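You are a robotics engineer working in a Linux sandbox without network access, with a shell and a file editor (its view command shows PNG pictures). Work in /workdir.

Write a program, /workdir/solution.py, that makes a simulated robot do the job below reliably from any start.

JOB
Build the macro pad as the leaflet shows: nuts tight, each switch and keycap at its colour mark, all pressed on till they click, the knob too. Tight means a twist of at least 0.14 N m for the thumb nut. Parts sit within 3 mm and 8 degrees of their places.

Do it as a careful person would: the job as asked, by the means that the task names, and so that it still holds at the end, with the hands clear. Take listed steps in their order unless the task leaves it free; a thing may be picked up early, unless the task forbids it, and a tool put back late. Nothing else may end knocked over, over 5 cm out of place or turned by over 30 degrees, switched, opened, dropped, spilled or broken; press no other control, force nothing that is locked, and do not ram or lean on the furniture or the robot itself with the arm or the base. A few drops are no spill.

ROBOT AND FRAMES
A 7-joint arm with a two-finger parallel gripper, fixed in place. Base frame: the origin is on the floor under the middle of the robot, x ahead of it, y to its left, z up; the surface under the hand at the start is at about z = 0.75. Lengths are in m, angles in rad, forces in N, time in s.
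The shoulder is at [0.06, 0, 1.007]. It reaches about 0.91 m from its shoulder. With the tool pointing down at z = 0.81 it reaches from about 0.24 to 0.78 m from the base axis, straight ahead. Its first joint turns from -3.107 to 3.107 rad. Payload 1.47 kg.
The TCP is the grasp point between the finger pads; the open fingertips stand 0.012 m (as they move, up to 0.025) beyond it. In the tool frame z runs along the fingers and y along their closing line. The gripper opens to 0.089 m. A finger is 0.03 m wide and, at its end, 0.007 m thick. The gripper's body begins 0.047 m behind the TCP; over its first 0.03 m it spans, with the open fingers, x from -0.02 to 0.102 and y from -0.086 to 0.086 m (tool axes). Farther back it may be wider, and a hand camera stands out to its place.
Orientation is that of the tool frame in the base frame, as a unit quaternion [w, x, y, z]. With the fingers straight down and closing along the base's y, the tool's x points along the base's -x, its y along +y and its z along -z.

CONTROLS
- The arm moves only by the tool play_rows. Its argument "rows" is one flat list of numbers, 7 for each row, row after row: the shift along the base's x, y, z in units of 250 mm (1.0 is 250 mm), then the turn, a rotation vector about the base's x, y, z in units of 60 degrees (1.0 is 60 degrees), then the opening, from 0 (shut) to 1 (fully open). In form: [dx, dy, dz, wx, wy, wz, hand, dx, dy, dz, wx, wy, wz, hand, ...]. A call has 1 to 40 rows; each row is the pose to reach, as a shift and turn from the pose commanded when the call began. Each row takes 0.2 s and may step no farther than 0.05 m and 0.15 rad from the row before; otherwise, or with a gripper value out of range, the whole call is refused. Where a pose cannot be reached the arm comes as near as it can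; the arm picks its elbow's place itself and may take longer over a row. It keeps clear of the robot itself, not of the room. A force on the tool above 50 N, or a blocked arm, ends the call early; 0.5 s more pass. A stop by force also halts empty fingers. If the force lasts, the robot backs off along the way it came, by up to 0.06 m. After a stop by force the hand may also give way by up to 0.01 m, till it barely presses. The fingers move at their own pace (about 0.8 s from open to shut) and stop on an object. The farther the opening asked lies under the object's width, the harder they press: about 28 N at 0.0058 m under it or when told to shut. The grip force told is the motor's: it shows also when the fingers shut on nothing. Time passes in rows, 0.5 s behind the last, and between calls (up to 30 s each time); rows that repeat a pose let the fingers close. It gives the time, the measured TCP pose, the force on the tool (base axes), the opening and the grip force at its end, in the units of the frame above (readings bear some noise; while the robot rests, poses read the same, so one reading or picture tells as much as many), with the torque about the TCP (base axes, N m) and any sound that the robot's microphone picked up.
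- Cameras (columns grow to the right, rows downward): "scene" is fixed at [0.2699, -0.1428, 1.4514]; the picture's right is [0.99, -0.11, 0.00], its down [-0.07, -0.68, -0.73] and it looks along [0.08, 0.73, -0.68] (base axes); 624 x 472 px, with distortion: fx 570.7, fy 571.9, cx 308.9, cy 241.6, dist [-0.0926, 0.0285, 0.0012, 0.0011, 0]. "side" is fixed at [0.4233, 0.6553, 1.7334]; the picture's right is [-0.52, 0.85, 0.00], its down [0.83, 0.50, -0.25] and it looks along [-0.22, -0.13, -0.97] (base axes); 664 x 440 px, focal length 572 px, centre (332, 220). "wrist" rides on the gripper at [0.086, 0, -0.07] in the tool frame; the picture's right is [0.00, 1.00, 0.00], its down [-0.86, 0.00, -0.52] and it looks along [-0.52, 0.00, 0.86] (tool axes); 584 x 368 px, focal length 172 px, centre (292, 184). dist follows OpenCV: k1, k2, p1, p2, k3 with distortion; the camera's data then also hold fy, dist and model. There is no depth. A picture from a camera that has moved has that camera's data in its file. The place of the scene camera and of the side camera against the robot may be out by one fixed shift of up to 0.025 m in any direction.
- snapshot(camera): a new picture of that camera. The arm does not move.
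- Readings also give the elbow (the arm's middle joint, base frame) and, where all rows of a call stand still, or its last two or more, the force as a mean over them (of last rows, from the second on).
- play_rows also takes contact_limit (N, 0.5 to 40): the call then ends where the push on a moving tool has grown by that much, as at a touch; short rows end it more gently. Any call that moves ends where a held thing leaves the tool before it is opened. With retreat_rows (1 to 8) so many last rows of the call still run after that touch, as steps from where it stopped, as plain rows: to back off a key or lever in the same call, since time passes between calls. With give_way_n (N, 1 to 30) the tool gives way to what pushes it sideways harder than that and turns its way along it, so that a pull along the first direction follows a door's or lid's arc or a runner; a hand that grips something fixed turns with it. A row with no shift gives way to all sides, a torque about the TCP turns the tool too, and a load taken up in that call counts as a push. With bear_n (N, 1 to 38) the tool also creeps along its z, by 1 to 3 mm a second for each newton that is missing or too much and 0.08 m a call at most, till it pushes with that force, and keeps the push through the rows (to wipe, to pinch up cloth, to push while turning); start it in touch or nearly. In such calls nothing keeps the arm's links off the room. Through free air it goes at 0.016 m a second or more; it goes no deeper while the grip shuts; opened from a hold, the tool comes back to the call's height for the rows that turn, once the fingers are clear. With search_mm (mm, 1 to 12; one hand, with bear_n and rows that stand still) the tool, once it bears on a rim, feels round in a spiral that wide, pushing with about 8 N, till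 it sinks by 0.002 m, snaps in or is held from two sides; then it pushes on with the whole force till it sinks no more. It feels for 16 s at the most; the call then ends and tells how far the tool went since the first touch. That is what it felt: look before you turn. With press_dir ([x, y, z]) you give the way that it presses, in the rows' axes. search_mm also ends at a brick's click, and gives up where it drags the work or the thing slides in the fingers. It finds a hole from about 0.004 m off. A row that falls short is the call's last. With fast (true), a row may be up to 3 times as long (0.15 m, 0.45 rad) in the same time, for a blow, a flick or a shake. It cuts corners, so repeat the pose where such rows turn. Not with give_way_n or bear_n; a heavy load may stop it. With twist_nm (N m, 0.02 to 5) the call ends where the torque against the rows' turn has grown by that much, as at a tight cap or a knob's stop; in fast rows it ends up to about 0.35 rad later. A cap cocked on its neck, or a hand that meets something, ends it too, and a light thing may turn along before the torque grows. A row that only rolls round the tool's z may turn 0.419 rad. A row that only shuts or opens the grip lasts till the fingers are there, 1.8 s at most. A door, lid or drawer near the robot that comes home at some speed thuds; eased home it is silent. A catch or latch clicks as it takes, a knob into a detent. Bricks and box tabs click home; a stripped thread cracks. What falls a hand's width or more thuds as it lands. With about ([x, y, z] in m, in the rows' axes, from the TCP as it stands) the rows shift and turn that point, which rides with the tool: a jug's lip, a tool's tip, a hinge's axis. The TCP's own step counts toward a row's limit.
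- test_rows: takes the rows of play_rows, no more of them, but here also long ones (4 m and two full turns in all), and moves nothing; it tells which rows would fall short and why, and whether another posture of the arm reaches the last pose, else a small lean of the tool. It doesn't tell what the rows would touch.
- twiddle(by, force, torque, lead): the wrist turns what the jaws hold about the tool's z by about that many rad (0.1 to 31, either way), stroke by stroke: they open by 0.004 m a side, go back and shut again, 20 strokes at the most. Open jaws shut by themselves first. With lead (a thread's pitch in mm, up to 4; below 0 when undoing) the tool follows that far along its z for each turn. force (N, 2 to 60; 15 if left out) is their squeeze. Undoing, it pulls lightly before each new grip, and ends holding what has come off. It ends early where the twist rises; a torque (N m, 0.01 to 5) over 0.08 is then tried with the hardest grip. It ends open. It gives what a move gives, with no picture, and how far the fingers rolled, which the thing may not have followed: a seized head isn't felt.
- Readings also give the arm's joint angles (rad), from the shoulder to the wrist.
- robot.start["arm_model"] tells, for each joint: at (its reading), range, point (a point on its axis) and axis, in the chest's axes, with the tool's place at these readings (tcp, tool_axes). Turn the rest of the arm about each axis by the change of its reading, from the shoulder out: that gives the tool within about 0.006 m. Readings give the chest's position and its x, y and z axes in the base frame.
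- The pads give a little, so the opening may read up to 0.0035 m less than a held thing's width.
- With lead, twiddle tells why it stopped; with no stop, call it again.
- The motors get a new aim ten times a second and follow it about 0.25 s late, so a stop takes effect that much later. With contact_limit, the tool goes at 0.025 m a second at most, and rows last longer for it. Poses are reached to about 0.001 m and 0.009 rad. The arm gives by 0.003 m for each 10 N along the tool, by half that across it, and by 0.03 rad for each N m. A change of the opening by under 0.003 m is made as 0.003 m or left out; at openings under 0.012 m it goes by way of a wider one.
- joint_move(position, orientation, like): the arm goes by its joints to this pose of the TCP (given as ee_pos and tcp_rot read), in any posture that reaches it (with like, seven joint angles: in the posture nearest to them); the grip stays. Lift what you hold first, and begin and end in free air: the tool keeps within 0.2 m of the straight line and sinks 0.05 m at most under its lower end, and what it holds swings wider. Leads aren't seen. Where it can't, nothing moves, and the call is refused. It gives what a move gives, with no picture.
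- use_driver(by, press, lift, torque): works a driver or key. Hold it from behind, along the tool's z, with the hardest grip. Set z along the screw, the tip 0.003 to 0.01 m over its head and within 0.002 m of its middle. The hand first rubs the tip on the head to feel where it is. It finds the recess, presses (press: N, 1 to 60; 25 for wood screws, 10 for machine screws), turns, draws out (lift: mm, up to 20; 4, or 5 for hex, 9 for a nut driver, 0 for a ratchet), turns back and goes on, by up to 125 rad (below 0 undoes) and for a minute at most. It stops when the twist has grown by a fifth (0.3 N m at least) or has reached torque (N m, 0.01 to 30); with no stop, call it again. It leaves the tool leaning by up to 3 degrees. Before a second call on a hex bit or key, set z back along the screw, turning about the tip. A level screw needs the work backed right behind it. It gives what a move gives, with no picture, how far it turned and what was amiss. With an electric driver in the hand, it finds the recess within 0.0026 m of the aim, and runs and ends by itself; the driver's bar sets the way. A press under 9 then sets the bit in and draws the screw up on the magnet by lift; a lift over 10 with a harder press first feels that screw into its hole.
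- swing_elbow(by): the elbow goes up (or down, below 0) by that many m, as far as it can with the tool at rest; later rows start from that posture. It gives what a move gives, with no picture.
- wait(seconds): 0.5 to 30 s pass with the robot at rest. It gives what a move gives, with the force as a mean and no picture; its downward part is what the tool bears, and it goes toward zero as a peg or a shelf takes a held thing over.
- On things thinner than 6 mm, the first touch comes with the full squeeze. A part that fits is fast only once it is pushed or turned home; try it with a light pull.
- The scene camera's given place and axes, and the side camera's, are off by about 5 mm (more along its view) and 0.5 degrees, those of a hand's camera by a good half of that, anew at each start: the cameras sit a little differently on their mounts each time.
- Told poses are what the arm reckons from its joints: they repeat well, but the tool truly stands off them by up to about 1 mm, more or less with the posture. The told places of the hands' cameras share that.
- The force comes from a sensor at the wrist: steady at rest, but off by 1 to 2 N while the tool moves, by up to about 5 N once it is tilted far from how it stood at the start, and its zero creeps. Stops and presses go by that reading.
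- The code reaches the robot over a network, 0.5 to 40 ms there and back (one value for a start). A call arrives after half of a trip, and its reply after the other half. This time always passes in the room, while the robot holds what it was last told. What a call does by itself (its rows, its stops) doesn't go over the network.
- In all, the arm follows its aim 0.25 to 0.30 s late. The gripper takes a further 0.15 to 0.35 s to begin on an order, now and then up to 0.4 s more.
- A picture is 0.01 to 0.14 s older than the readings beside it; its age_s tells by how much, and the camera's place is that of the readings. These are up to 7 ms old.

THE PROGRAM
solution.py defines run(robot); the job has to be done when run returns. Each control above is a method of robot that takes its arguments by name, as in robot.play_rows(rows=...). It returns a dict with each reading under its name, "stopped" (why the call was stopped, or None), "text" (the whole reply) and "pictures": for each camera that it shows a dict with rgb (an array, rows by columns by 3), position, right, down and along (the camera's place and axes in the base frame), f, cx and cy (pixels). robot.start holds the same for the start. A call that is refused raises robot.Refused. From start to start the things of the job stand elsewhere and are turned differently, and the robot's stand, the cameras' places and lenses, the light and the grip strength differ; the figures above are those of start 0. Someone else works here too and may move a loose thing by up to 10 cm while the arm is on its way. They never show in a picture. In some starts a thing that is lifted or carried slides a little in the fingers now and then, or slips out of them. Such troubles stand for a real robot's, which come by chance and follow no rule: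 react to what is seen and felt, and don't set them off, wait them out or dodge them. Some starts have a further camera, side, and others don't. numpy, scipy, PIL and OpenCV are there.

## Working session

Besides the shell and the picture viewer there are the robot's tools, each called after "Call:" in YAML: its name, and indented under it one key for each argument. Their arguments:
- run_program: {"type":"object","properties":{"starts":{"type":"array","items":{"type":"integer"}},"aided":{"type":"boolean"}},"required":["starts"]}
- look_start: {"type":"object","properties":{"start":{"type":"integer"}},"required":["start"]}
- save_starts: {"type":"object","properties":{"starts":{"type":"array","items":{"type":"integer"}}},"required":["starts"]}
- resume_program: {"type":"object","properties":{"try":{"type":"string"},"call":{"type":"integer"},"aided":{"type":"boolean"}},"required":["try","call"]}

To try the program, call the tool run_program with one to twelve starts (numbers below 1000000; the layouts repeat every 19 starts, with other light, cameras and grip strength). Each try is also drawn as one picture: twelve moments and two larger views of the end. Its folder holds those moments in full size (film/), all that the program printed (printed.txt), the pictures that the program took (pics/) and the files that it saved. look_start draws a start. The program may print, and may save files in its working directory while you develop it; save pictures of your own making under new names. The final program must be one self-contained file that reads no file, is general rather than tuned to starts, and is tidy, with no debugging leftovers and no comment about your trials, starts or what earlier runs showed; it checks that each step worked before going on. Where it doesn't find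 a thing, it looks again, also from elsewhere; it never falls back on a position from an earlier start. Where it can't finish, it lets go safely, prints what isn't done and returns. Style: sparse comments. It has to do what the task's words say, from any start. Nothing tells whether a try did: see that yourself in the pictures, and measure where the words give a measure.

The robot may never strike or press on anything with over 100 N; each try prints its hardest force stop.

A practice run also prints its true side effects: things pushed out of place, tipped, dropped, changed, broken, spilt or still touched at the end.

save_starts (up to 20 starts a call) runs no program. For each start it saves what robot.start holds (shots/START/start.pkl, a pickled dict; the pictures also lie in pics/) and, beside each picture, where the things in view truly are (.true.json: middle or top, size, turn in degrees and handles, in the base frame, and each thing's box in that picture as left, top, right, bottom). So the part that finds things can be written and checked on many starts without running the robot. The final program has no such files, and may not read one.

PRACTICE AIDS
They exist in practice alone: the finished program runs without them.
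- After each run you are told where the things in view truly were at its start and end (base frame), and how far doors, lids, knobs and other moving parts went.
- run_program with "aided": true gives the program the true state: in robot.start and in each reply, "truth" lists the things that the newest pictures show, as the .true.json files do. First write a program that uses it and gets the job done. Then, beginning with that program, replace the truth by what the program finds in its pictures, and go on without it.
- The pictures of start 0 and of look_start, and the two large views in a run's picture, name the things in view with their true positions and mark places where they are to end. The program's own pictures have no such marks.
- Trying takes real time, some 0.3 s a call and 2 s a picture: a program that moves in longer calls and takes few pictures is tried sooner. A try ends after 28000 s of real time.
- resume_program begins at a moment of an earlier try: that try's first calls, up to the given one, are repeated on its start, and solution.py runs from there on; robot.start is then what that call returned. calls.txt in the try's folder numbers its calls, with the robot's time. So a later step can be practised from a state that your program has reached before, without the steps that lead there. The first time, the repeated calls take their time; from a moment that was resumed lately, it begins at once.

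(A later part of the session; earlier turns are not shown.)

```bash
            views = self.sweep(*sweep) if sweep else views
            for _ in range(2 if views else 0):
                guess = self.search(thing, views, refuted)
                note("search", thing.kind.name, guess)
                if guess is None:
                    break
                if self.confirm(thing, self.inspect(guess.p), guess):
                    return
                refuted.append(guess.p)
        raise Stuck(f"the {thing.kind.name} isn't found")

    def let_go(self, room=6 * MM):
        """Opens a little and draws the fingers back along their length."""
        arm = self.arm
        arm.set_grip(arm.opening + room)
        arm.shift(-0.02 * arm.aim.R[:, 2], step=0.007)
        self.rise()

    def take(self, thing, wanted):
        """Grips the thing. Returns the grasp, or None where it missed."""
        arm, kind = self.arm, thing.kind
        grasps = layer_grasps(kind, thing.pose) if thing.flat else part_grasps(kind, thing.pose, wanted)
        grasp = best_grasp(grasps, self.relief(thing, 1.2 * MM), self.relief(thing, 3.5 * MM), thing.failed)
        if grasp is None:
            raise Stuck(f"the fingers can't get at the {kind.name}")
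        note("grasp", grasp.ready, grasp.cost, grasp.hold(grasp.tool), grasp.width, grasp.opening, thing.pose.inverse() @ grasp.tool)
        if not self.go(grasp.tool.shifted(-0.026 * grasp.tool.R[:, 2]), grip=grasp.opening):
            thing.failed.append(grasp.tool)
            return None
        view = self.look()
        pose = refine(kind.shape, [view], thing.pose, np.array([2 * MM, 2 * MM, 0, 0, 0, 0.02 * (kind not in (NUT, KNOB))]))
        note("hover", score(kind.shape, [view], pose, kind.colour), thing.pose.inverse() @ pose)
        if score(kind.shape, [view], pose, kind.colour) < 0.15:
            return None
        tool, thing.pose = pose @ thing.pose.inverse() @ grasp.tool, pose
        tips = fingertips(grasp.opening, grasp.opening)
        dip = tip_depth(grasp.width) - tip_depth(grasp.opening)
        gap = self.relief(thing, -1.5 * MM).gap(tool.at(tips))
        if gap < dip + 1.6 * MM:
            # a thin hold: take the height from a touch on the support
            if not arm.move(tool.shifted(UP * 3 * MM), tool.shifted(-UP * (gap + 2.5 * MM)), step=0.003, rest=1, contact_limit=3):
                note("touched", arm.pose.p - tool.p, gap)
                if abs(arm.pose.p[2] + gap - tool.p[2]) < 3 * MM:
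                    thing.pose = pose = pose.shifted(UP * (arm.pose.p[2] + gap - tool.p[2]))
                    tool = Pose(tool.R, (*tool.p[:2], arm.pose.p[2] + gap))
                    arm.shift(UP * (gap - 0.6 * MM * thing.flat))
        else:
            arm.move(tool, rest=1, contact_limit=4)
        short = (tool.p - arm.pose.p) @ tool.R[:, 2]
        if short < 2 * MM or grasp.hold(grasp.tool.shifted(-short * tool.R[:, 2])) > 0.25:
            arm.set_grip(0)
            note("gripped", arm.opening, arm.squeeze, arm.force, short)
            if abs(arm.opening - grasp.width) < (3 if grasp.ready else 5) * MM:
                self.load, self.held, arm.holding = thing, arm.pose.inverse() @ pose, arm.opening
                self.held = self.held.shifted(EY * ((tool.inverse() @ pose).p[1] - self.held.p[1]))
                return grasp
            arm.set_grip(grasp.opening)
        note("missed", short)
        thing.failed.append(tool)
        arm.shift(-0.02 * tool.R[:, 2])
        return None

    def measure_load(self, view):
        """Takes the load's pose in the fingers from a picture. False if it isn't seen near where it was."""
        kind, tool = self.load.kind, self.arm.pose
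        guess = tool @ self.held
        if self.load.flat:
            pose = fit_layer(kind, [view], guess, 0.8)
        else:
            spread = np.array([2 * MM, 0, 1.5 * MM, 0.06, 0.1, 0.03 * kind.square])
            pose = evolve(kind.shape, [view], guess.R[None], guess.p[None], spread, kind.colour,
                          lambda R, p: 15 * np.linalg.norm(p - guess.p, axis=1), tool.R, keep=12, brood=16)[0]
            pose = refine(kind.shape, [view], pose, spread / 2 + (0, 0.3 * MM, 0, 0, 0, 0), tool.R, (1.5, 1.5))
        merit = score(kind.shape, [view], pose, kind.colour)
        note("in hand", merit, Pose(tool.R.T @ pose.R @ guess.R.T @ tool.R, (pose.p - guess.p) @ tool.R))
        if merit > 0.3:
            self.held = tool.inverse() @ pose
        return merit > 0.3

    def places_for_part(self, thing):
        """Tool poses that stand the load on a free patch of the mat, or tip it toward standing."""
        top = self.held.R[:, 2]
        pitch = wrap(np.arctan2(top[0], -top[2]) - 0.8) + 0.8
        tips = pitch > -TOPPLED and abs(top[1]) < 0.8
        spots = plane_grid(self.mat, self.parts_area, (-0.09, 0.1), 0.01).reshape(-1, 3)
        crowd = sum(self.relief(thing, margin)(spots) > self.mat.p[2] + MM for margin in (0.014, 0.02, 0.026, 0.034))
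        for spot, near in zip(spots[crowd < 4], crowd[crowd < 4]):
            for roll in np.arange(-3, 4) * 0.6:
                R = pointing_down(azimuth(spot) + roll, np.clip(pitch, -0.25, 1.1) if tips else 0)
                turned = abs(roll) if tips else 5 * abs(wrap(heading(R @ top) - azimuth(spot)))
                cost = np.linalg.norm(spot - self.arm.aim.p) + 0.15 * near + 0.02 * turned + 0.1 * (np.linalg.norm(spot - SHOULDER) > 0.7)
                yield cost, Pose(R, spot - R @ self.held.p)

    def places_for_layer(self, thing):
        """Tool poses that lay the load level where an upright hand reaches it, on the mat or aslant on other layers."""
        small, whole, now = self.relief(thing, 0.014, layers=False), self.relief(thing), self.arm.aim @ self.held
        for spot in plane_grid(self.mat, (-0.36, 0.3), (-0.1, 0.101), 0.0125).reshape(-1, 3):
            for yaw in self.mat.yaw + wrap(now.yaw - self.mat.yaw, np.pi) * np.array([1, 0.5, 0]):
                pose = Pose.flat(*spot, now.yaw + wrap(yaw - now.yaw, np.pi))
                points = pose.at(thing.kind.hull)
                if small(points).max() < spot[2] + MM and spare_reach(Pose(pointing_down(0), spot + 0.03 * UP)) > 0.01:
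                    under = whole(points)
                    flush = any(abs(wrap(other.pose.yaw - yaw, np.pi)) < 0.15 and abs(other.pose.local(spot)[1]) < 0.01
                                for other in self.others(thing) if other.flat)
                    cost = np.linalg.norm(spot - now.p) + 30 * (under.max() - under.mean()) + flush + (self.mat.local(points)[:, 1].min() < -0.14)
                    yield cost, pose @ self.held.inverse()

    def set_down(self):
        arm, thing = self.arm, self.load
        self.rise()
        self.measure_load(self.look())
        relief, points = self.relief(thing, 2 * MM), self.held.at(thing.kind.hull)
        hand = hand_points(arm.opening + 6 * MM, arm.opening)
        for _, tool in sorted((self.places_for_layer if thing.flat else self.places_for_part)(thing), key=lambda place: place[0]):
            gaps = relief.gap(tool.at(points)), relief.gap(tool.at(hand))
            tool = tool.shifted(-min(gaps) * UP)
            if gaps[0] < gaps[1] + 8 * MM and reachable(tool) and clear_of_backdrop(self.mat, tool):
                note("set down", tool)
                if self.go(tool.shifted(0.012 * UP)):
                    arm.move(tool.shifted(-6 * MM * UP), step=0.003, contact_limit=2.5)
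                break
        else:
            arm.shift(-UP * (relief.gap(arm.aim.at(np.r_[points, hand])) + 6 * MM), step=0.003, contact_limit=2.5)
        thing.pose = arm.pose @ self.held
        self.let_go(9 * MM)


E
cat > src/i_job.py <<'E'
# ---------------------------------------------------------------- the steps

TIGHT, THREAD = 0.19, 0.8 * MM
ASIDE = 5 * MM


class Job(Bench):
    def __init__(self, robot):
        things = [Thing(layer, 0, 0, z, top - z) for layer, z, top in ((BOARD, 14, STUD_TOP), (SPACER, 16, STUD_TOP), (PLATE, 20, SHAFT_TOP))]
        things += [Thing(NUT, x, y, PLATE_TOP, STUD_TOP - PLATE_TOP) for x, y, _ in HOLES[::-1] / MM]
        things += [Thing(SWITCHES[colour], x, 0, PLATE_TOP - 5, 5) for colour, x in zip(COLOURS, KEYS)]
        things += [Thing(KEYCAPS[colour], x, 0, PLATE_TOP + 7, 3.6) for colour, x in zip(COLOURS, KEYS)]
        things += [Thing(KNOB, SHAFT, 0, PLATE_TOP + 3, 8)]
        super().__init__(robot, things)
        self.plate, self.bases = things[2], []

    def measure_base(self):
        """The base as the hand sees it either way round, since the arm's small errors go with its posture."""
        for way in (1, -1):
            views = []
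            for x in (0.13, -0.02):
                self.go(self.over(self.base.at((way * x, 0, 0)), heading(way * self.base.R[:, 0])), grip=0.07)
                views.append(self.look())
            self.base = refine(BASE + STUDS, views, self.base, FREE * (1, 1, 0.03, 0, 0, 1))
            note("base", self.base, score(BASE, views, self.base), score(STUDS, views, self.base))
            self.bases.append(self.base)

    def offset(self, thing):
        return (self.base @ thing.seat).local(thing.pose.p)

    def at_seat(self, thing):
        miss = self.offset(thing)
        turned = abs(wrap(thing.pose.yaw - self.base.yaw)) if thing.flat else 0
        return np.linalg.norm(miss[:2]) < 3 * MM and abs(miss[2]) < 3 * MM and max(thing.pose.tilt, turned) < (0.028 if thing.flat else 0.14)

    def height_over(self, thing):
        return self.arm.pose.at(self.held.at(thing.foot))[2] - self.base.at(thing.seat.at(thing.foot))[2]

    def stack(self, thing):
        """Lowers a layer over the studs. Where it meets one, it tries the likeliest other spot."""
        arm, rng = self.arm, np.random.default_rng(0)
        base = self.bases[int((self.base.R @ self.held.R.T)[:, 0] @ self.base.R[:, 0] < 0)]
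        mouth = (base @ thing.seat).shifted(thing.travel * UP)
        high = mouth.shifted(0.02 * UP) @ self.held.inverse()
        halfway = between(arm.aim, high, 1.0)
        halfway = halfway[len(halfway) // 2]
        self.go(halfway.shifted(-self.mat.R[:, 1] * max(0, self.mat.local(halfway.p)[1])), high)
        if not self.measure_load(self.look()):
            return False
        errors = rng.normal(size=(2000, 3)) * (0.8 * MM, 0.7 * MM, 0.003)
        belief, trial = np.ones(len(errors)), np.zeros(3)

        def passes(trial):
            dx, dy, yaw = (errors - trial).T
            return np.prod([ramp(np.hypot(dx, dy + yaw * x), 1.15 * MM, 0.65 * MM) for x in HOLES[:, 0]], 0)

        for attempt in range(10):
            if attempt % 3 == 2 and not self.measure_load(self.look()):
                return False
            target = mouth @ Pose.flat(*trial[:2], 3 * MM, trial[2]) @ self.held.inverse()
            arm.move(target, rest=1, contact_limit=4 if attempt == 0 else None)
            arm.settle(target)
            arm.shift(UP * (4.5 * MM - self.height_over(thing)), step=0.0015, contact_limit=2.5)
            there = mouth.inverse() @ arm.pose @ self.held
            note("try", trial, there, arm.force, bool(arm.stopped))
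            if there.p[2] < -4.5 * MM - (thing.kind is PLATE) * 2 * MM:
                thing.pose = base @ thing.seat
                self.let_go(8 * MM)
                return self.confirm(thing, self.inspect(self.base.p), thing.pose) and self.at_seat(thing)
            belief *= 1 - 0.9 * passes(np.r_[there.p[:2], there.yaw])
            trial = max(errors[:400], key=lambda trial: passes(trial) @ belief)
            arm.shift(UP * (3 * MM - there.p[2]), step=0.004)
        return False

    def steady(self, view, gripped, slack):
        """Whether the load still sits in the fingers as it was gripped."""
        if not self.measure_load(view):
            return False
        lean = np.arccos(np.clip(self.held.R[:, 2] @ gripped.R[:, 2], -1, 1))
        return np.linalg.norm(self.held.p - gripped.p) < 2.8 * MM and lean < slack

    def nut_hold(self, thing):
        """The pitch and offset of the fingers on a nut, and how far they can roll either way."""
        stud = self.base.at(thing.seat.p) + 0.005 * UP
        for pitch, offset, roll in ((0, 0, 2.4), (0.15, -8 * MM, 1.0), (0.15, -8 * MM, 0.7), (0.3, -8 * MM, 0.8), (0.3, -8 * MM, 0.5)):
            R = pointing_down(azimuth(stud) + roll, pitch)
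            if spare_reach(Pose(R, stud - R @ (offset, 0, 0.022))) > 3 * MM:
                break
        return pitch, offset, roll

    def screw_on(self, thing):
        arm, gripped = self.arm, self.held
        pitch, _, roll = self.nut_hold(thing)
        seat = self.base.at(thing.seat.p)

        def tool(angle, height):
            R = pointing_down(azimuth(seat) + angle, pitch)
            return Pose(R, seat + height * UP - R @ self.held.p)

        self.go(tool(roll, thing.travel + 8 * MM))
        for _ in range(3):
            if not self.steady(self.look(), gripped, 0.09):
                return False
            target = tool(roll, thing.travel + 2.5 * MM)
            arm.move(target, rest=1)
            arm.settle(target)
            arm.bear(6, 10, search_mm=3, press_dir=[0, 0, -1])
            note("nut on", self.height_over(thing), (arm.pose @ self.held).p - seat, arm.force, arm.stopped)
            if self.height_over(thing) < thing.travel - 1.2 * MM:
                break
            arm.move(tool(roll, thing.travel + 8 * MM), contact_limit=6, rest=1)
        else:
            return False
        seat = np.r_[(arm.pose @ self.held).p[:2], seat[2]]
        height, turned = self.height_over(thing) - MM, 0.0
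        thing.pose = self.base @ thing.seat
        while turned < 11 * 2 * np.pi:
            arm.shift(UP * (tool(roll, height).p[2] - arm.aim.p[2]))
            idle = arm.torque[2]
            angles = np.linspace(roll, -roll + 0.4 * (roll > 2), int(roll * 15) + 1)[1:]
            arm.play([tool(angle, height - THREAD * (roll - angle) / (2 * np.pi)) for angle in angles], twist_nm=TIGHT)
            turned += roll - wrist_roll(arm.pose)
            note("stroke", turned, self.height_over(thing), arm.force, arm.torque[2] - idle, arm.opening, bool(arm.stopped))
            if arm.stopped or arm.torque[2] - idle > TIGHT / 2:
                for _ in range(8):
                    if arm.torque[2] - idle > TIGHT:
                        self.let_go(4 * MM)
                        return self.confirm(thing, self.inspect(seat), thing.pose) and self.at_seat(thing)
                    angle = wrist_roll(arm.aim)
                    arm.play([tool(angle - 0.06, self.height_over(thing))])
                    note("snug", arm.torque[2] - idle)
            # beside the encoder's shaft the fingers must ride high
            height = 0.5 * MM if pitch else 3 * MM
            arm.set_grip(NUT.width + 4.5 * MM)
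            arm.fly(*[tool(angle, height) for angle in np.linspace(wrist_roll(arm.aim), roll, 1 + int(roll * 16))], rest=0)
            arm.set_grip(0)
            if abs(arm.opening - NUT.width) > 2 * MM:
                break
            arm.holding = arm.opening
        arm.set_grip(NUT.width + 4.5 * MM)
        return False

    def upright_at(self, point, grip_point):
        """The tool along the pad with `grip_point` (tool frame) at the point, leaning out only as far as the reach demands."""
        for lean in np.radians(np.arange(0, 8, 0.5)):
            R = turn(level(azimuth(point) - np.pi / 2) * lean) @ pointing_down(self.base.yaw + np.pi)
            if spare_reach(Pose(R, point - R @ grip_point)) > SPARE:
                break
        return Pose(R, point - R @ grip_point)

    def place_of(self, thing):
        """Where the thing's foot is to end; the plate has some play on the studs."""
        return np.r_[self.plate.pose.at((*thing.seat.p[:2], 0))[:2], self.base.at(thing.seat.at(thing.foot))[2]]

    def press_on(self, thing):
        arm, gripped = self.arm, self.held

        def tool(height):
            return self.upright_at(self.place_of(thing) + height * UP, self.held.at(thing.foot))

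        self.go(tool(thing.travel + 8 * MM))
        for _ in range(3):
            view = self.look()
            if not self.steady(view, gripped, 0.17):
                return False
            for other in self.things:
                if not other.flat and (other.built or other is thing):
                    view.hide((other.pose if other.built else arm.pose @ self.held).at(other.kind.hull), 1)
            plate = refine(PLATE.shape, [view], self.plate.pose, np.array([0.3 * MM, 0.3 * MM, 0, 0, 0, 0.001]))
            note("plate", self.base.inverse() @ plate, score(PLATE.shape, [view], plate))
            if np.linalg.norm((plate.p - self.base.p)[:2]) < 2.5 * MM:
                self.plate.pose = plate
            target = tool(thing.travel + 2.5 * MM)
            arm.move(target, rest=1)
            arm.settle(target)
            arm.snapped = False
            arm.bear(14, 10, search_mm=3)
            note("search", self.height_over(thing), arm.pose.p - target.p, arm.snapped, arm.stopped)
            if not arm.snapped and self.height_over(thing) < max(thing.travel - 1.5 * MM, 2.5 * MM):
                arm.bear(16)
                note("bear", self.height_over(thing), arm.snapped)
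            if arm.snapped or self.height_over(thing) < 2.8 * MM:
                thing.pose = Pose(self.base.R, self.place_of(thing) - thing.foot)
                self.let_go()
                return arm.snapped or self.press_home(thing)
            arm.move(tool(thing.travel + 8 * MM), contact_limit=6, rest=1)
        return False

    def press_home(self, thing):
        """Pushes on the thing's top with shut fingers till it clicks."""
        arm, top = self.arm, self.place_of(thing) + UP * (thing.kind.height + 4 * MM)
        arm.set_grip(0)
        self.go(self.upright_at(top, np.array([ASIDE * thing.kind.square, 0, tip_depth(0)])))
        for force in (16, 23, 28, 34):
            if not arm.snapped:
                arm.bear(force, 8)
                note("press", force, arm.force, arm.snapped)
        return arm.snapped

    def attempt(self, thing):
        """One try at building a thing in, from wherever it lies. True once it sits."""
        arm, kind = self.arm, thing.kind
        self.locate(thing)
        if thing.flat and self.at_seat(thing):
            return True
        wanted = self.nut_hold(thing)[:2] if kind is NUT else (0, ASIDE * (kind is not KNOB))
        grasp = self.take(thing, wanted)
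        if grasp is None:
            return False
        if not arm.shift(0.008 * UP, step=0.003, contact_limit=8):
            note("held fast", arm.force)
            self.let_go()
            return kind is not NUT and self.at_seat(thing)
        self.rise()
        if grasp.ready and (self.stack if thing.flat else self.screw_on if kind is NUT else self.press_on)(thing):
            return True
        if arm.holding:
            self.set_down()
        return False

    def build_in(self, thing):
        for _ in range(12):
            try:
                thing.built = self.attempt(thing)
            except Slipped:
                thing.pose = self.arm.pose @ self.held
                thing.pose = thing.pose.shifted(-UP * self.relief(thing).gap(thing.pose.at(thing.kind.hull)))
                note("SLIPPED", thing.pose)
            if thing.built:
                note("BUILT", thing.kind.name)
                if thing is self.plate:
                    thing.pose = Pose.flat(*thing.pose.p[:2], self.base.at(thing.seat.p)[2], thing.pose.yaw)
                return
        raise Stuck(f"the {thing.kind.name} won't go on")

    def withdraw(self):
        try:
            if self.arm.holding:
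                self.set_down()
        except Slipped:
            pass
        if self.mat is not None:
            self.rise()
            self.arm.fly(Pose(self.arm.aim.R, (*self.arm.aim.p[:2], self.mat.p[2] + 0.2)))


def run(robot):
    job = Job(robot)
    try:
        job.survey()
        job.measure_base()
        for thing in job.things:
            job.build_in(thing)
        print("The macro pad is built.")
    except (Stuck, robot.Refused) as reason:
        print(f"Stopped: {reason}. Not done:", ", ".join(thing.kind.name for thing in job.things if not thing.built))
    job.withdraw()
E
python3 - <<'E'
s=open('/workdir/src/e_parts.py').read()
s=s.replace("def find_layer(layer, views, mat, guesses=(), height=9 * MM):","def find_layer(layer, views, mat, height=9 * MM):").replace("for guess in [*guesses, *layer_guesses(layer, views, mat.shifted(height * UP))]:","for guess in layer_guesses(layer, views, mat.shifted(height * UP)):")
open('/workdir/src/e_parts.py','w').write(s)
s=open('/workdir/src/i_job.py').read()
s=s.replace("arm.move(target, rest=1, contact_limit=4 if attempt == 0 else None)","arm.move(target, rest=1, contact_limit=4)")
s=s.replace("base = self.bases[int((self.base.R @ self.held.R.T)[:, 0] @ self.base.R[:, 0] < 0)]","base = self.bases[int(self.held.R[0, 0] < 0)]")
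open('/workdir/src/i_job.py','w').write(s)
E
cat > dev/build.py <<'E'
import glob,re
src=''.join(open(f).read() for f in sorted(glob.glob('/workdir/src/*.py'))).rstrip()+'\n'
open('/workdir/dev/pad.py','w').write(src+'\nNOTE=[lambda *a:None]\ndef note(*a): NOTE[0](*a)\n')
open('/workdir/dev/final.py','w').write(''.join(l for l in src.splitlines(True) if not l.lstrip().startswith('note(')))
E
cat > dev/harness.py <<'E'
import sys,pickle,os,time; sys.path.insert(0,'/workdir/dev')
import pad
from pad import *
from rec import Rec
np.set_printoptions(precision=2,suppress=True,linewidth=170)
def mm(a): return np.round(np.asarray(a)*1000,1)
def vec(a): return '['+' '.join(f'{v:g}' for v in a)+']'
def show(p): return vec(mm(p.p))+f'y{np.degrees(p.yaw):.1f}'+'t'+vec(np.degrees(rotvec(swing(UP*np.sign(p.R[2,2]+1e-9),p.R[:,2])))[:2].round(1))+('v' if p.R[2,2]<0 else '')
def fmt(a):
    if isinstance(a,Pose): return show(a)
    if isinstance(a,np.ndarray): return vec(mm(a))+'mm' if abs(a).max()<0.05 else vec(a.round(1))
    if isinstance(a,(float,np.floating)): return f'{a*1000:.1f}m' if abs(a)<0.1 else f'{a:.2f}'
    return str(a)[:70]
KINDS={k.name:k for k in [BOARD,SPACER,PLATE,NUT,KNOB,*KEYCAPS.values(),*SWITCHES.values()]}
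class P(pickle.Pickler):
    def persistent_id(s,o): return o.name if isinstance(o,(Kind,Layer)) else ('robot' if isinstance(o,Rec) else None)
def checkpoint(job,name): P(open(f'ck_{name}.pkl','wb')).dump((job,job.robot.n))
def restore(path,robot=None):
    class U(pickle.Unpickler):
        def persistent_load(s,i): return robot if i=='robot' else KINDS[i]
    return U(open(path,'rb')).load()
def begin(robot):
    sys.stdout=open('out.txt','w',buffering=1); r=Rec(robot)
    pad.NOTE[0]=lambda *a:print(f'{r.n}/{r.pics}',*map(fmt,a)); return r
def drive(robot,resume=None,until=99,hook=None):
    robot=begin(robot); t0=time.time()
    old=Job.attempt
    def attempt(job,thing):
        checkpoint(job,robot.n); print('--',thing.kind.name,'call',robot.n,f'{time.time()-t0:.0f}s'); return old(job,thing)
    Job.attempt=attempt
    try:
        if resume: job,robot.n=restore('/workdir/runs/'+resume,robot)
        else: job=Job(robot)
        if hook: hook(job)
        try:
            if not resume: job.survey(); job.measure_base()
            for t in job.things[:until]:
                if not t.built: job.build_in(t)
            print('ALL DONE')
        except (Stuck,robot.Refused) as e: print('STUCK',e)
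        job.withdraw(); print('end',robot.n,f'{time.time()-t0:.0f}s')
    finally: Job.attempt=old; robot.save()
E
cat > dev/rec.py <<'E'
import pickle,sys,time,numpy as np
class Rec:
    """dev wrapper: records every call"""
    def __init__(s,robot):
        s.r=robot; s.start=robot.start; s.Refused=robot.Refused; s.log=[('start',{},robot.start)]; s.n=0; s.pics=0; s.last=robot.start
    def __getattr__(s,name):
        if name.startswith('__'): raise AttributeError(name)
        def f(**kw):
            s.n+=1
            r=getattr(s.r,name)(**kw)
            if name=='snapshot': r['state']={k:v for k,v in s.last.items() if k not in('pictures','truth')}; s.pics+=1
            elif 'ee_pos' in r: s.last=r
            s.log.append((name,{k:v for k,v in kw.items() if k!='rows'},r))
            if name!='snapshot' and 'ee_pos' in r:
                std=('time','ee_pos','tcp_rot','contact_force','torque','opening','gripper_force','joint','elbow','chest','mean force','truth','heard: snap','the tool went')
                extra=[l[:130] for l in r['text'].split('\n') if not l.startswith(std) and not any(w in l for w in('force on the tool changed','torque grew','it sank and'))]
                if extra: print(f"  #{s.n} {name}",r['ee_pos'],'F',r['contact_force'],'o',r['opening'],' | '.join(extra),flush=True)
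            return r
        return f
    def save(s): pickle.dump(s.log,open('rec.pkl','wb'))
E
cat > dev/out.sh <<'E'
d=${1:-$(ls -d /workdir/runs/* | tail -1)}; cut -c1-${2:-200} $d/out.txt; grep -A22 Traceback $d/printed.txt | tail -12
E
cat > dev/sol.sh <<'E'
cd /workdir; python3 dev/build.py
printf "import sys; sys.path.insert(0,'/workdir/dev')\nfrom harness import *\ndef run(robot):\n    drive(robot$1)\n" > solution.py
E
bash dev/sol.sh; cd dev; cat > t11.py <<'E'
from data import *
from harness import *
class R: start=pickle.load(open('../shots/12/start.pkl','rb'))
for i in [int(a) for a in sys.argv[1:]]:
    mat,V,m,g=ready(i); V=V[:10]; job=Job(R); job.mat=fit_mat(V,mat); job.get_bearings=lambda:V
    job.survey(); print('S',i,job.parts_area)
    for t in job.things:
        if t.pose is None: continue
        t0=time.time(); k=t.kind; wanted=job.nut_hold(t)[:2] if k is NUT else (0,ASIDE*(k is not KNOB))
        gr=best_grasp(layer_grasps(k,t.pose) if t.flat else part_grasps(k,t.pose,wanted),job.relief(t,0.0012),job.relief(t,0.0035),[])
        if gr is None: print('   ',k.name,'NONE')
        elif t.flat or not gr.ready or k is NUT: print('   ',k.name,f'tilt {np.degrees(t.pose.tilt):.0f}',gr.ready,f'{gr.cost:.1f} h{gr.hold(gr.tool):.2f} w{gr.width*1000:.0f}/{gr.opening*1000:.0f}',show(t.pose.inverse()@gr.tool),f'sp{spare_reach(gr.tool)*1000:.0f} {time.time()-t0:.1f}s',job.nut_hold(t) if k is NUT else '')
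        t.pose=job.base@t.seat; t.built=True
E
python3 t11.py 12 18 2 9 | cut -c1-200
```

```text
S 12 (np.float64(-0.038177631783860605), 0.2945)
    circuit board tilt 1 True 0.0 h1.00 w54/64 [-0 0 18.8]y180.0t[-0 -0]v sp71 0.1s 
    spacer tilt 1 True 0.0 h1.00 w54/64 [-0 0 18.8]y-0.0t[0 -0]v sp191 0.1s 
    switch plate tilt 0 True 0.0 h1.00 w54/64 [0 0 18.8]y180.0t[-0 -0]v sp134 0.1s 
    thumb nut tilt 0 True 0.0 h0.62 w22/32 [0 0 22]y90.0t[0 0]v sp120 0.1s (0, 0, 2.4)
    thumb nut tilt 29 False 8.0 h0.70 w21/31 [-3 9.7 18.6]y-72.9t[-27.3 -8.4]v sp38 0.1s (0, 0, 2.4)
    purple keycap tilt 57 False 11.2 h0.45 w18/28 [-0.5 18.9 12.4]y90.0t[-56.7 -1.5]v sp345 0.1s 
S 18 (np.float64(-0.0006333952241870874), 0.2945)
    circuit board tilt 3 False 9.6 h0.84 w7/17 [73.2 8.4 34.6]y-86.6t[-44.4 2.7]v sp15 0.1s 
    spacer tilt 1 True 0.0 h1.00 w54/64 [0 0 18.8]y180.0t[-0 -0]v sp65 0.1s 
    switch plate tilt 0 True 0.4 h0.88 w54/64 [2.9 0 20.8]y-180.0t[-0 8]v sp23 0.1s 
    thumb nut tilt 0 True 0.0 h0.62 w22/32 [0 0 22]y90.0t[0 0]v sp25 0.1s (0, 0, 2.4)
    thumb nut tilt 10 False 8.8 h0.58 w21/31 [2.2 1.9 23.5]y-138.2t[-17.9 20]v sp41 0.2s (0.3, -0.008, 0.8)
S 2 (np.float64(-0.03184810405021567), np.float64(0.27097126384878206))
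    circuit board tilt 6 False 8.9 h0.72 w7/17 [70.4 -2.8 35.3]y92.0t[21.1 -4.1]v sp21 0.1s 
    spacer tilt 12 True 1.5 h1.00 w15/25 [0 -19.4 21.8]y180.0t[0 -0]v sp127 0.1s 
    switch plate tilt 0 True 0.0 h1.00 w54/64 [0 0 18.8]y180.0t[0 0]v sp79 0.1s 
    thumb nut tilt 0 True 0.0 h0.62 w22/32 [0 0 22]y0.0t[0 0]v sp190 0.1s (0, 0, 2.4)
    thumb nut tilt 25 False 8.0 h0.64 w21/31 [-2.3 8.8 19.7]y-75.5t[-24.1 -6.2]v sp76 0.1s (0, 0, 2.4)
    orange keycap tilt 29 False 11.4 h0.75 w20/30 [5.2 9.7 17.7]y0.0t[-25.1 15.3]v sp341 0.1s 
    blue keycap tilt 15 False 9.4 h0.36 w18/28 [4.4 4.5 21.5]y90.0t[-11.8 9.9]v sp278 0.1s 
S 9 (np.float64(-0.03262954967987254), 0.2945)
    circuit board tilt 4 False 9.9 h0.73 w6/16 [74.3 -5.2 34.8]y120.9t[25.8 13.1]v sp30 0.2s 
    spacer tilt 18 True 0.0 h0.96 w54/64 [-0 0 23.4]y180.0t[0 -0]v sp146 0.1s 
    switch plate tilt 1 True 0.4 h0.88 w54/64 [2.9 0 20.8]y180.0t[0 8]v sp28 0.1s 
    thumb nut tilt 0 True 0.0 h0.62 w22/32 [0 0 22]y90.0t[0 0]v sp118 0.1s (0, 0, 2.4)
    thumb nut tilt 22 False 8.3 h0.69 w21/31 [1.5 4.7 20.6]y71.7t[-12.7 4.2]v sp55 0.1s (0, 0, 2.4)
    yellow keycap tilt 22 False 8.4 h0.51 w18/28 [0.2 4.9 20.6]y89.9t[-13.5 0.5]v sp310 0.1s 
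    blue keycap tilt 20 False 9.0 h0.38 w18/28 [-2.2 3.8 21.2]y90.8t[-10.2 -5.1]v sp232 0.1s 
    purple keycap tilt 30 False 9.0 h0.41 w19/29 [-3.2 10.5 18.6]y90.0t[-29.4 -7.9]v sp285 0.1s 
```

```bash
cd /workdir && wc -l src/*.py && cat dev/sol.sh dev/harness.py dev/out.sh && cat src/a_geom.py src/f_arm.py
```

```text
   78 src/a_geom.py
  135 src/b_view.py
  214 src/c_fit.py
   67 src/d_calib.py
  326 src/e_parts.py
  139 src/f_arm.py
  110 src/f_grasp.py
  100 src/g_eyes.py
  222 src/h_bench.py
  257 src/i_job.py
 1648 total
cd /workdir; python3 dev/build.py
printf "import sys; sys.path.insert(0,'/workdir/dev')\nfrom harness import *\ndef run(robot):\n    drive(robot$1)\n" > solution.py
import sys,pickle,os,time; sys.path.insert(0,'/workdir/dev')
import pad
from pad import *
from rec import Rec
np.set_printoptions(precision=2,suppress=True,linewidth=170)
def mm(a): return np.round(np.asarray(a)*1000,1)
def vec(a): return '['+' '.join(f'{v:g}' for v in a)+']'
def show(p): return vec(mm(p.p))+f'y{np.degrees(p.yaw):.1f}'+'t'+vec(np.degrees(rotvec(swing(UP*np.sign(p.R[2,2]+1e-9),p.R[:,2])))[:2].round(1))+('v' if p.R[2,2]<0 else '')
def fmt(a):
    if isinstance(a,Pose): return show(a)
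    if isinstance(a,np.ndarray): return vec(mm(a))+'mm' if abs(a).max()<0.05 else vec(a.round(1))
    if isinstance(a,(float,np.floating)): return f'{a*1000:.1f}m' if abs(a)<0.1 else f'{a:.2f}'
    return str(a)[:70]
KINDS={k.name:k for k in [BOARD,SPACER,PLATE,NUT,KNOB,*KEYCAPS.values(),*SWITCHES.values()]}
class P(pickle.Pickler):
    def persistent_id(s,o): return o.name if isinstance(o,(Kind,Layer)) else ('robot' if isinstance(o,Rec) else None)
def checkpoint(job,name): P(open(f'ck_{name}.pkl','wb')).dump((job,job.robot.n))
def restore(path,robot=None):
    class U(pickle.Unpickler):
        def persistent_load(s,i): return robot if i=='robot' else KINDS[i]
    return U(open(path,'rb')).load()
def begin(robot):
    sys.stdout=open('out.txt','w',buffering=1); r=Rec(robot)
    pad.NOTE[0]=lambda *a:print(f'{r.n}/{r.pics}',*map(fmt,a)); return r
def drive(robot,resume=None,until=99,hook=None):
    robot=begin(robot); t0=time.time()
    old=Job.attempt
    def attempt(job,thing):
        checkpoint(job,robot.n); print('--',thing.kind.name,'call',robot.n,f'{time.time()-t0:.0f}s'); return old(job,thing)
    Job.attempt=attempt
    try:
        if resume: job,robot.n=restore('/workdir/runs/'+resume,robot)
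        else: job=Job(robot)
        if hook: hook(job)
        try:
            if not resume: job.survey(); job.measure_base()
            for t in job.things[:until]:
                if not t.built: job.build_in(t)
            print('ALL DONE')
        except (Stuck,robot.Refused) as e: print('STUCK',e)
        job.withdraw(); print('end',robot.n,f'{time.time()-t0:.0f}s')
    finally: Job.attempt=old; robot.save()
d=${1:-$(ls -d /workdir/runs/* | tail -1)}; cut -c1-${2:-200} $d/out.txt; grep -A22 Traceback $d/printed.txt | tail -12
"""Builds the macro pad: three layers on the base, two nuts, six switches, six keycaps, the knob."""
import cv2
import numpy as np
from scipy.optimize import least_squares
from scipy.spatial.transform import Rotation

MM = 0.001
EX, EY, UP = np.eye(3)


# ---------------------------------------------------------------- geometry

def turn(vector):
    return Rotation.from_rotvec(vector).as_matrix()


def rotvec(R):
    return Rotation.from_matrix(R).as_rotvec()


def unit(v):
    return v / np.maximum(np.linalg.norm(v, axis=-1, keepdims=True), 1e-12)


def wrap(angle, period=2 * np.pi):
    return (angle + period / 2) % period - period / 2


def heading(v):
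    return float(np.arctan2(v[1], v[0]))


def level(angle):
    return np.array([np.cos(angle), np.sin(angle), 0.0])


def swing(a, b):
    """The least turn that takes direction a to direction b."""
    axis = np.cross(a, b)
    return turn(unit(axis) * np.arctan2(np.linalg.norm(axis), a @ b))


def pointing_down(yaw, pitch=0.0):
    return turn(UP * yaw) @ np.diag([1.0, -1.0, -1.0]) @ turn(EY * pitch)


class Pose:
    def __init__(self, R, p):
        self.R, self.p = np.array(R, float), np.array(p, float)

    @staticmethod
    def flat(x, y, z, yaw):
        return Pose(turn(UP * yaw), (x, y, z))

    def __matmul__(self, other):
        return Pose(self.R @ other.R, self.at(other.p))

    def inverse(self):
        return Pose(self.R.T, -self.R.T @ self.p)

    def at(self, points):
        return np.asarray(points) @ self.R.T + self.p

    def local(self, points):
        return (np.asarray(points) - self.p) @ self.R

    def shifted(self, by):
        return Pose(self.R, self.p + by)

    @property
    def yaw(self):
        return heading(self.R[:, 0])

    @property
    def tilt(self):
        return float(np.arccos(np.clip(self.R[2, 2], -1, 1)))


# ---------------------------------------------------------------- arm

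SHOULDER = np.array([0.06, 0.0, 1.007])
ARM_LENGTH, WRIST_DROP, WRIST_OFFSET = 0.6488, 0.247, 0.0756
SPARE = 5 * MM
FULL_OPEN = 0.089
MAX_ROLL = np.radians(155)


def azimuth(p):
    return heading(p - SHOULDER)


def tool_yaw(R):
    return heading(swing(R[:, 2], -UP) @ R[:, 0])


def wrist_roll(pose):
    return wrap(tool_yaw(pose.R) - azimuth(pose.p))


def spare_reach(pose):
    z = pose.R[:, 2]
    to_wrist = pose.p - WRIST_DROP * z - SHOULDER
    sideways = np.linalg.norm(to_wrist - z * (to_wrist @ z))
    return ARM_LENGTH - float(np.hypot(to_wrist @ z, sideways - WRIST_OFFSET))


def reachable(pose):
    return SPARE < spare_reach(pose) < 0.5 and abs(wrist_roll(pose)) < MAX_ROLL


def within_reach(pose, spare=SPARE / 2):
    """The pose, drawn toward the robot as far as the reach demands."""
    while spare_reach(pose) < spare:
        pose = pose.shifted(-MM * level(azimuth(pose.p)))
    return pose


def between(a, b, step, turn_step=0.13):
    """Poses from a to b; the wrist rolls the way that keeps it off its stop."""
    roll = wrist_roll(b) - wrist_roll(a) + wrap(azimuth(b.p) - azimuth(a.p))
    first, last = (rotvec(pointing_down(tool_yaw(pose.R)).T @ pose.R) for pose in (a, b))
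    n = int(max(1, np.ceil(np.linalg.norm(b.p - a.p) / step), np.ceil((abs(roll) + np.linalg.norm(last - first)) / turn_step)))
    return [Pose(pointing_down(tool_yaw(a.R) + t * roll) @ turn((1 - t) * first + t * last), (1 - t) * a.p + t * b.p)
            for t in np.arange(1, n + 1) / n]


class Slipped(Exception):
    pass


class Arm:
    """Moves to absolute poses. `aim` is the commanded pose, `pose` the measured one, `holding` the width of the load."""

    def __init__(self, robot):
        self.robot, self.snapped, self.holding = robot, False, 0
        self.read(robot.start)
        self.aim, self.grip = self.pose, self.opening

    def read(self, reply):
        w, x, y, z = reply["tcp_rot"]
        self.pose = Pose(Rotation.from_quat([x, y, z, w]).as_matrix(), reply["ee_pos"])
        self.opening, self.squeeze = reply["opening"], reply["gripper_force"]
        self.force, self.torque = np.array(reply["contact_force"]), np.array(reply["torque"])
        self.stopped = reply["stopped"] or ""
        self.snapped |= any(line.startswith("heard") and ("snap" in line or "click" in line) for line in reply["text"].splitlines())
        if self.holding and ("left the tool" in self.stopped or self.opening < 0.45 * self.holding):
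            self.aim, self.holding = self.pose, 0
            raise Slipped

    def play(self, poses, grip=None, **options):
        """Runs the poses as rows. False if the call was stopped."""
        self.grip = self.grip if grip is None else grip
        hand = float(np.clip(self.grip / FULL_OPEN, 0, 1))
        while poses:
            turns = [rotvec(pose.R @ self.aim.R.T) for pose in poses[:40]]
            n = next((i for i, w in enumerate(turns) if i and np.linalg.norm(w) > 2.7), len(turns))
            rows = [[*(pose.p - self.aim.p) / 0.25, *w / (np.pi / 3), hand] for pose, w in zip(poses[:n], turns)]
            self.read(self.robot.play_rows(rows=[float(v) for row in rows for v in row], **options))
            if self.stopped:
                nearest = min([self.aim] + poses[:n], key=lambda pose: self.distance(pose))
                way = unit(poses[n - 1].p - self.aim.p)
                self.aim = nearest.shifted(way * (way @ (self.pose.p - nearest.p)))
                if self.distance(self.aim) > 0.003:
                    self.aim = self.pose
                return False
            self.aim, poses = poses[n - 1], poses[n:]
        if "bear_n" in options or "give_way_n" in options or self.distance(self.aim) > 0.006:
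            self.aim = self.pose
        return True

    def distance(self, pose):
        return np.linalg.norm(pose.p - self.pose.p) + 0.1 * np.linalg.norm(rotvec(pose.R @ self.pose.R.T))

    def move(self, *targets, step=0.005, grip=None, rest=0, **options):
        poses = [self.aim]
        for target in targets:
            poses += between(poses[-1], target, step)
        poses = [within_reach(pose) for pose in poses[1:]]
        return self.play(poses + poses[-1:] * rest, grip, **options)

    def shift(self, by, **options):
        return self.move(self.aim.shifted(by), **options)

    def fly(self, *targets, step=0.03, grip=None, rest=1):
        """A move through free air, after which the aim is drawn toward the reading."""
        done = self.move(*targets, step=step, grip=grip, rest=rest)
        slip = rotvec(self.pose.R @ self.aim.R.T)
        self.aim = Pose(turn(0.3 * slip) @ self.aim.R, self.aim.p + 0.3 * (self.pose.p - self.aim.p))
        return done

    def settle(self, target):
        """Takes out what is left between the reading and the target."""
        for _ in range(2):
            miss, twist = target.p - self.pose.p, rotvec(target.R @ self.pose.R.T)
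            if np.linalg.norm(miss[:2]) + 0.1 * abs(twist[2]) < 0.5 * MM or self.distance(target) > 0.01 or self.stopped:
                return
            self.play([Pose(turn(twist) @ self.aim.R, self.aim.p + miss)] * 2)

    def set_grip(self, width):
        self.holding = 0
        self.play([self.aim], width)

    def bear(self, force, rows=6, **options):
        self.play([self.aim] * rows, bear_n=force, **options)

    def unwind(self, pose):
        """Goes to the pose in the plain elbow-up posture."""
        like = [azimuth(pose.p), 0.3, 0.0, 1.8, 0.0, 1.1, -wrist_roll(pose)]
        x, y, z, w = Rotation.from_matrix(pose.R).as_quat()
        try:
            self.read(self.robot.joint_move(position=pose.p.tolist(), orientation=[float(v) for v in (w, x, y, z)], like=[float(v) for v in like]))
            self.aim = self.pose
        except self.robot.Refused:
            pass
        self.fly(pose)
```

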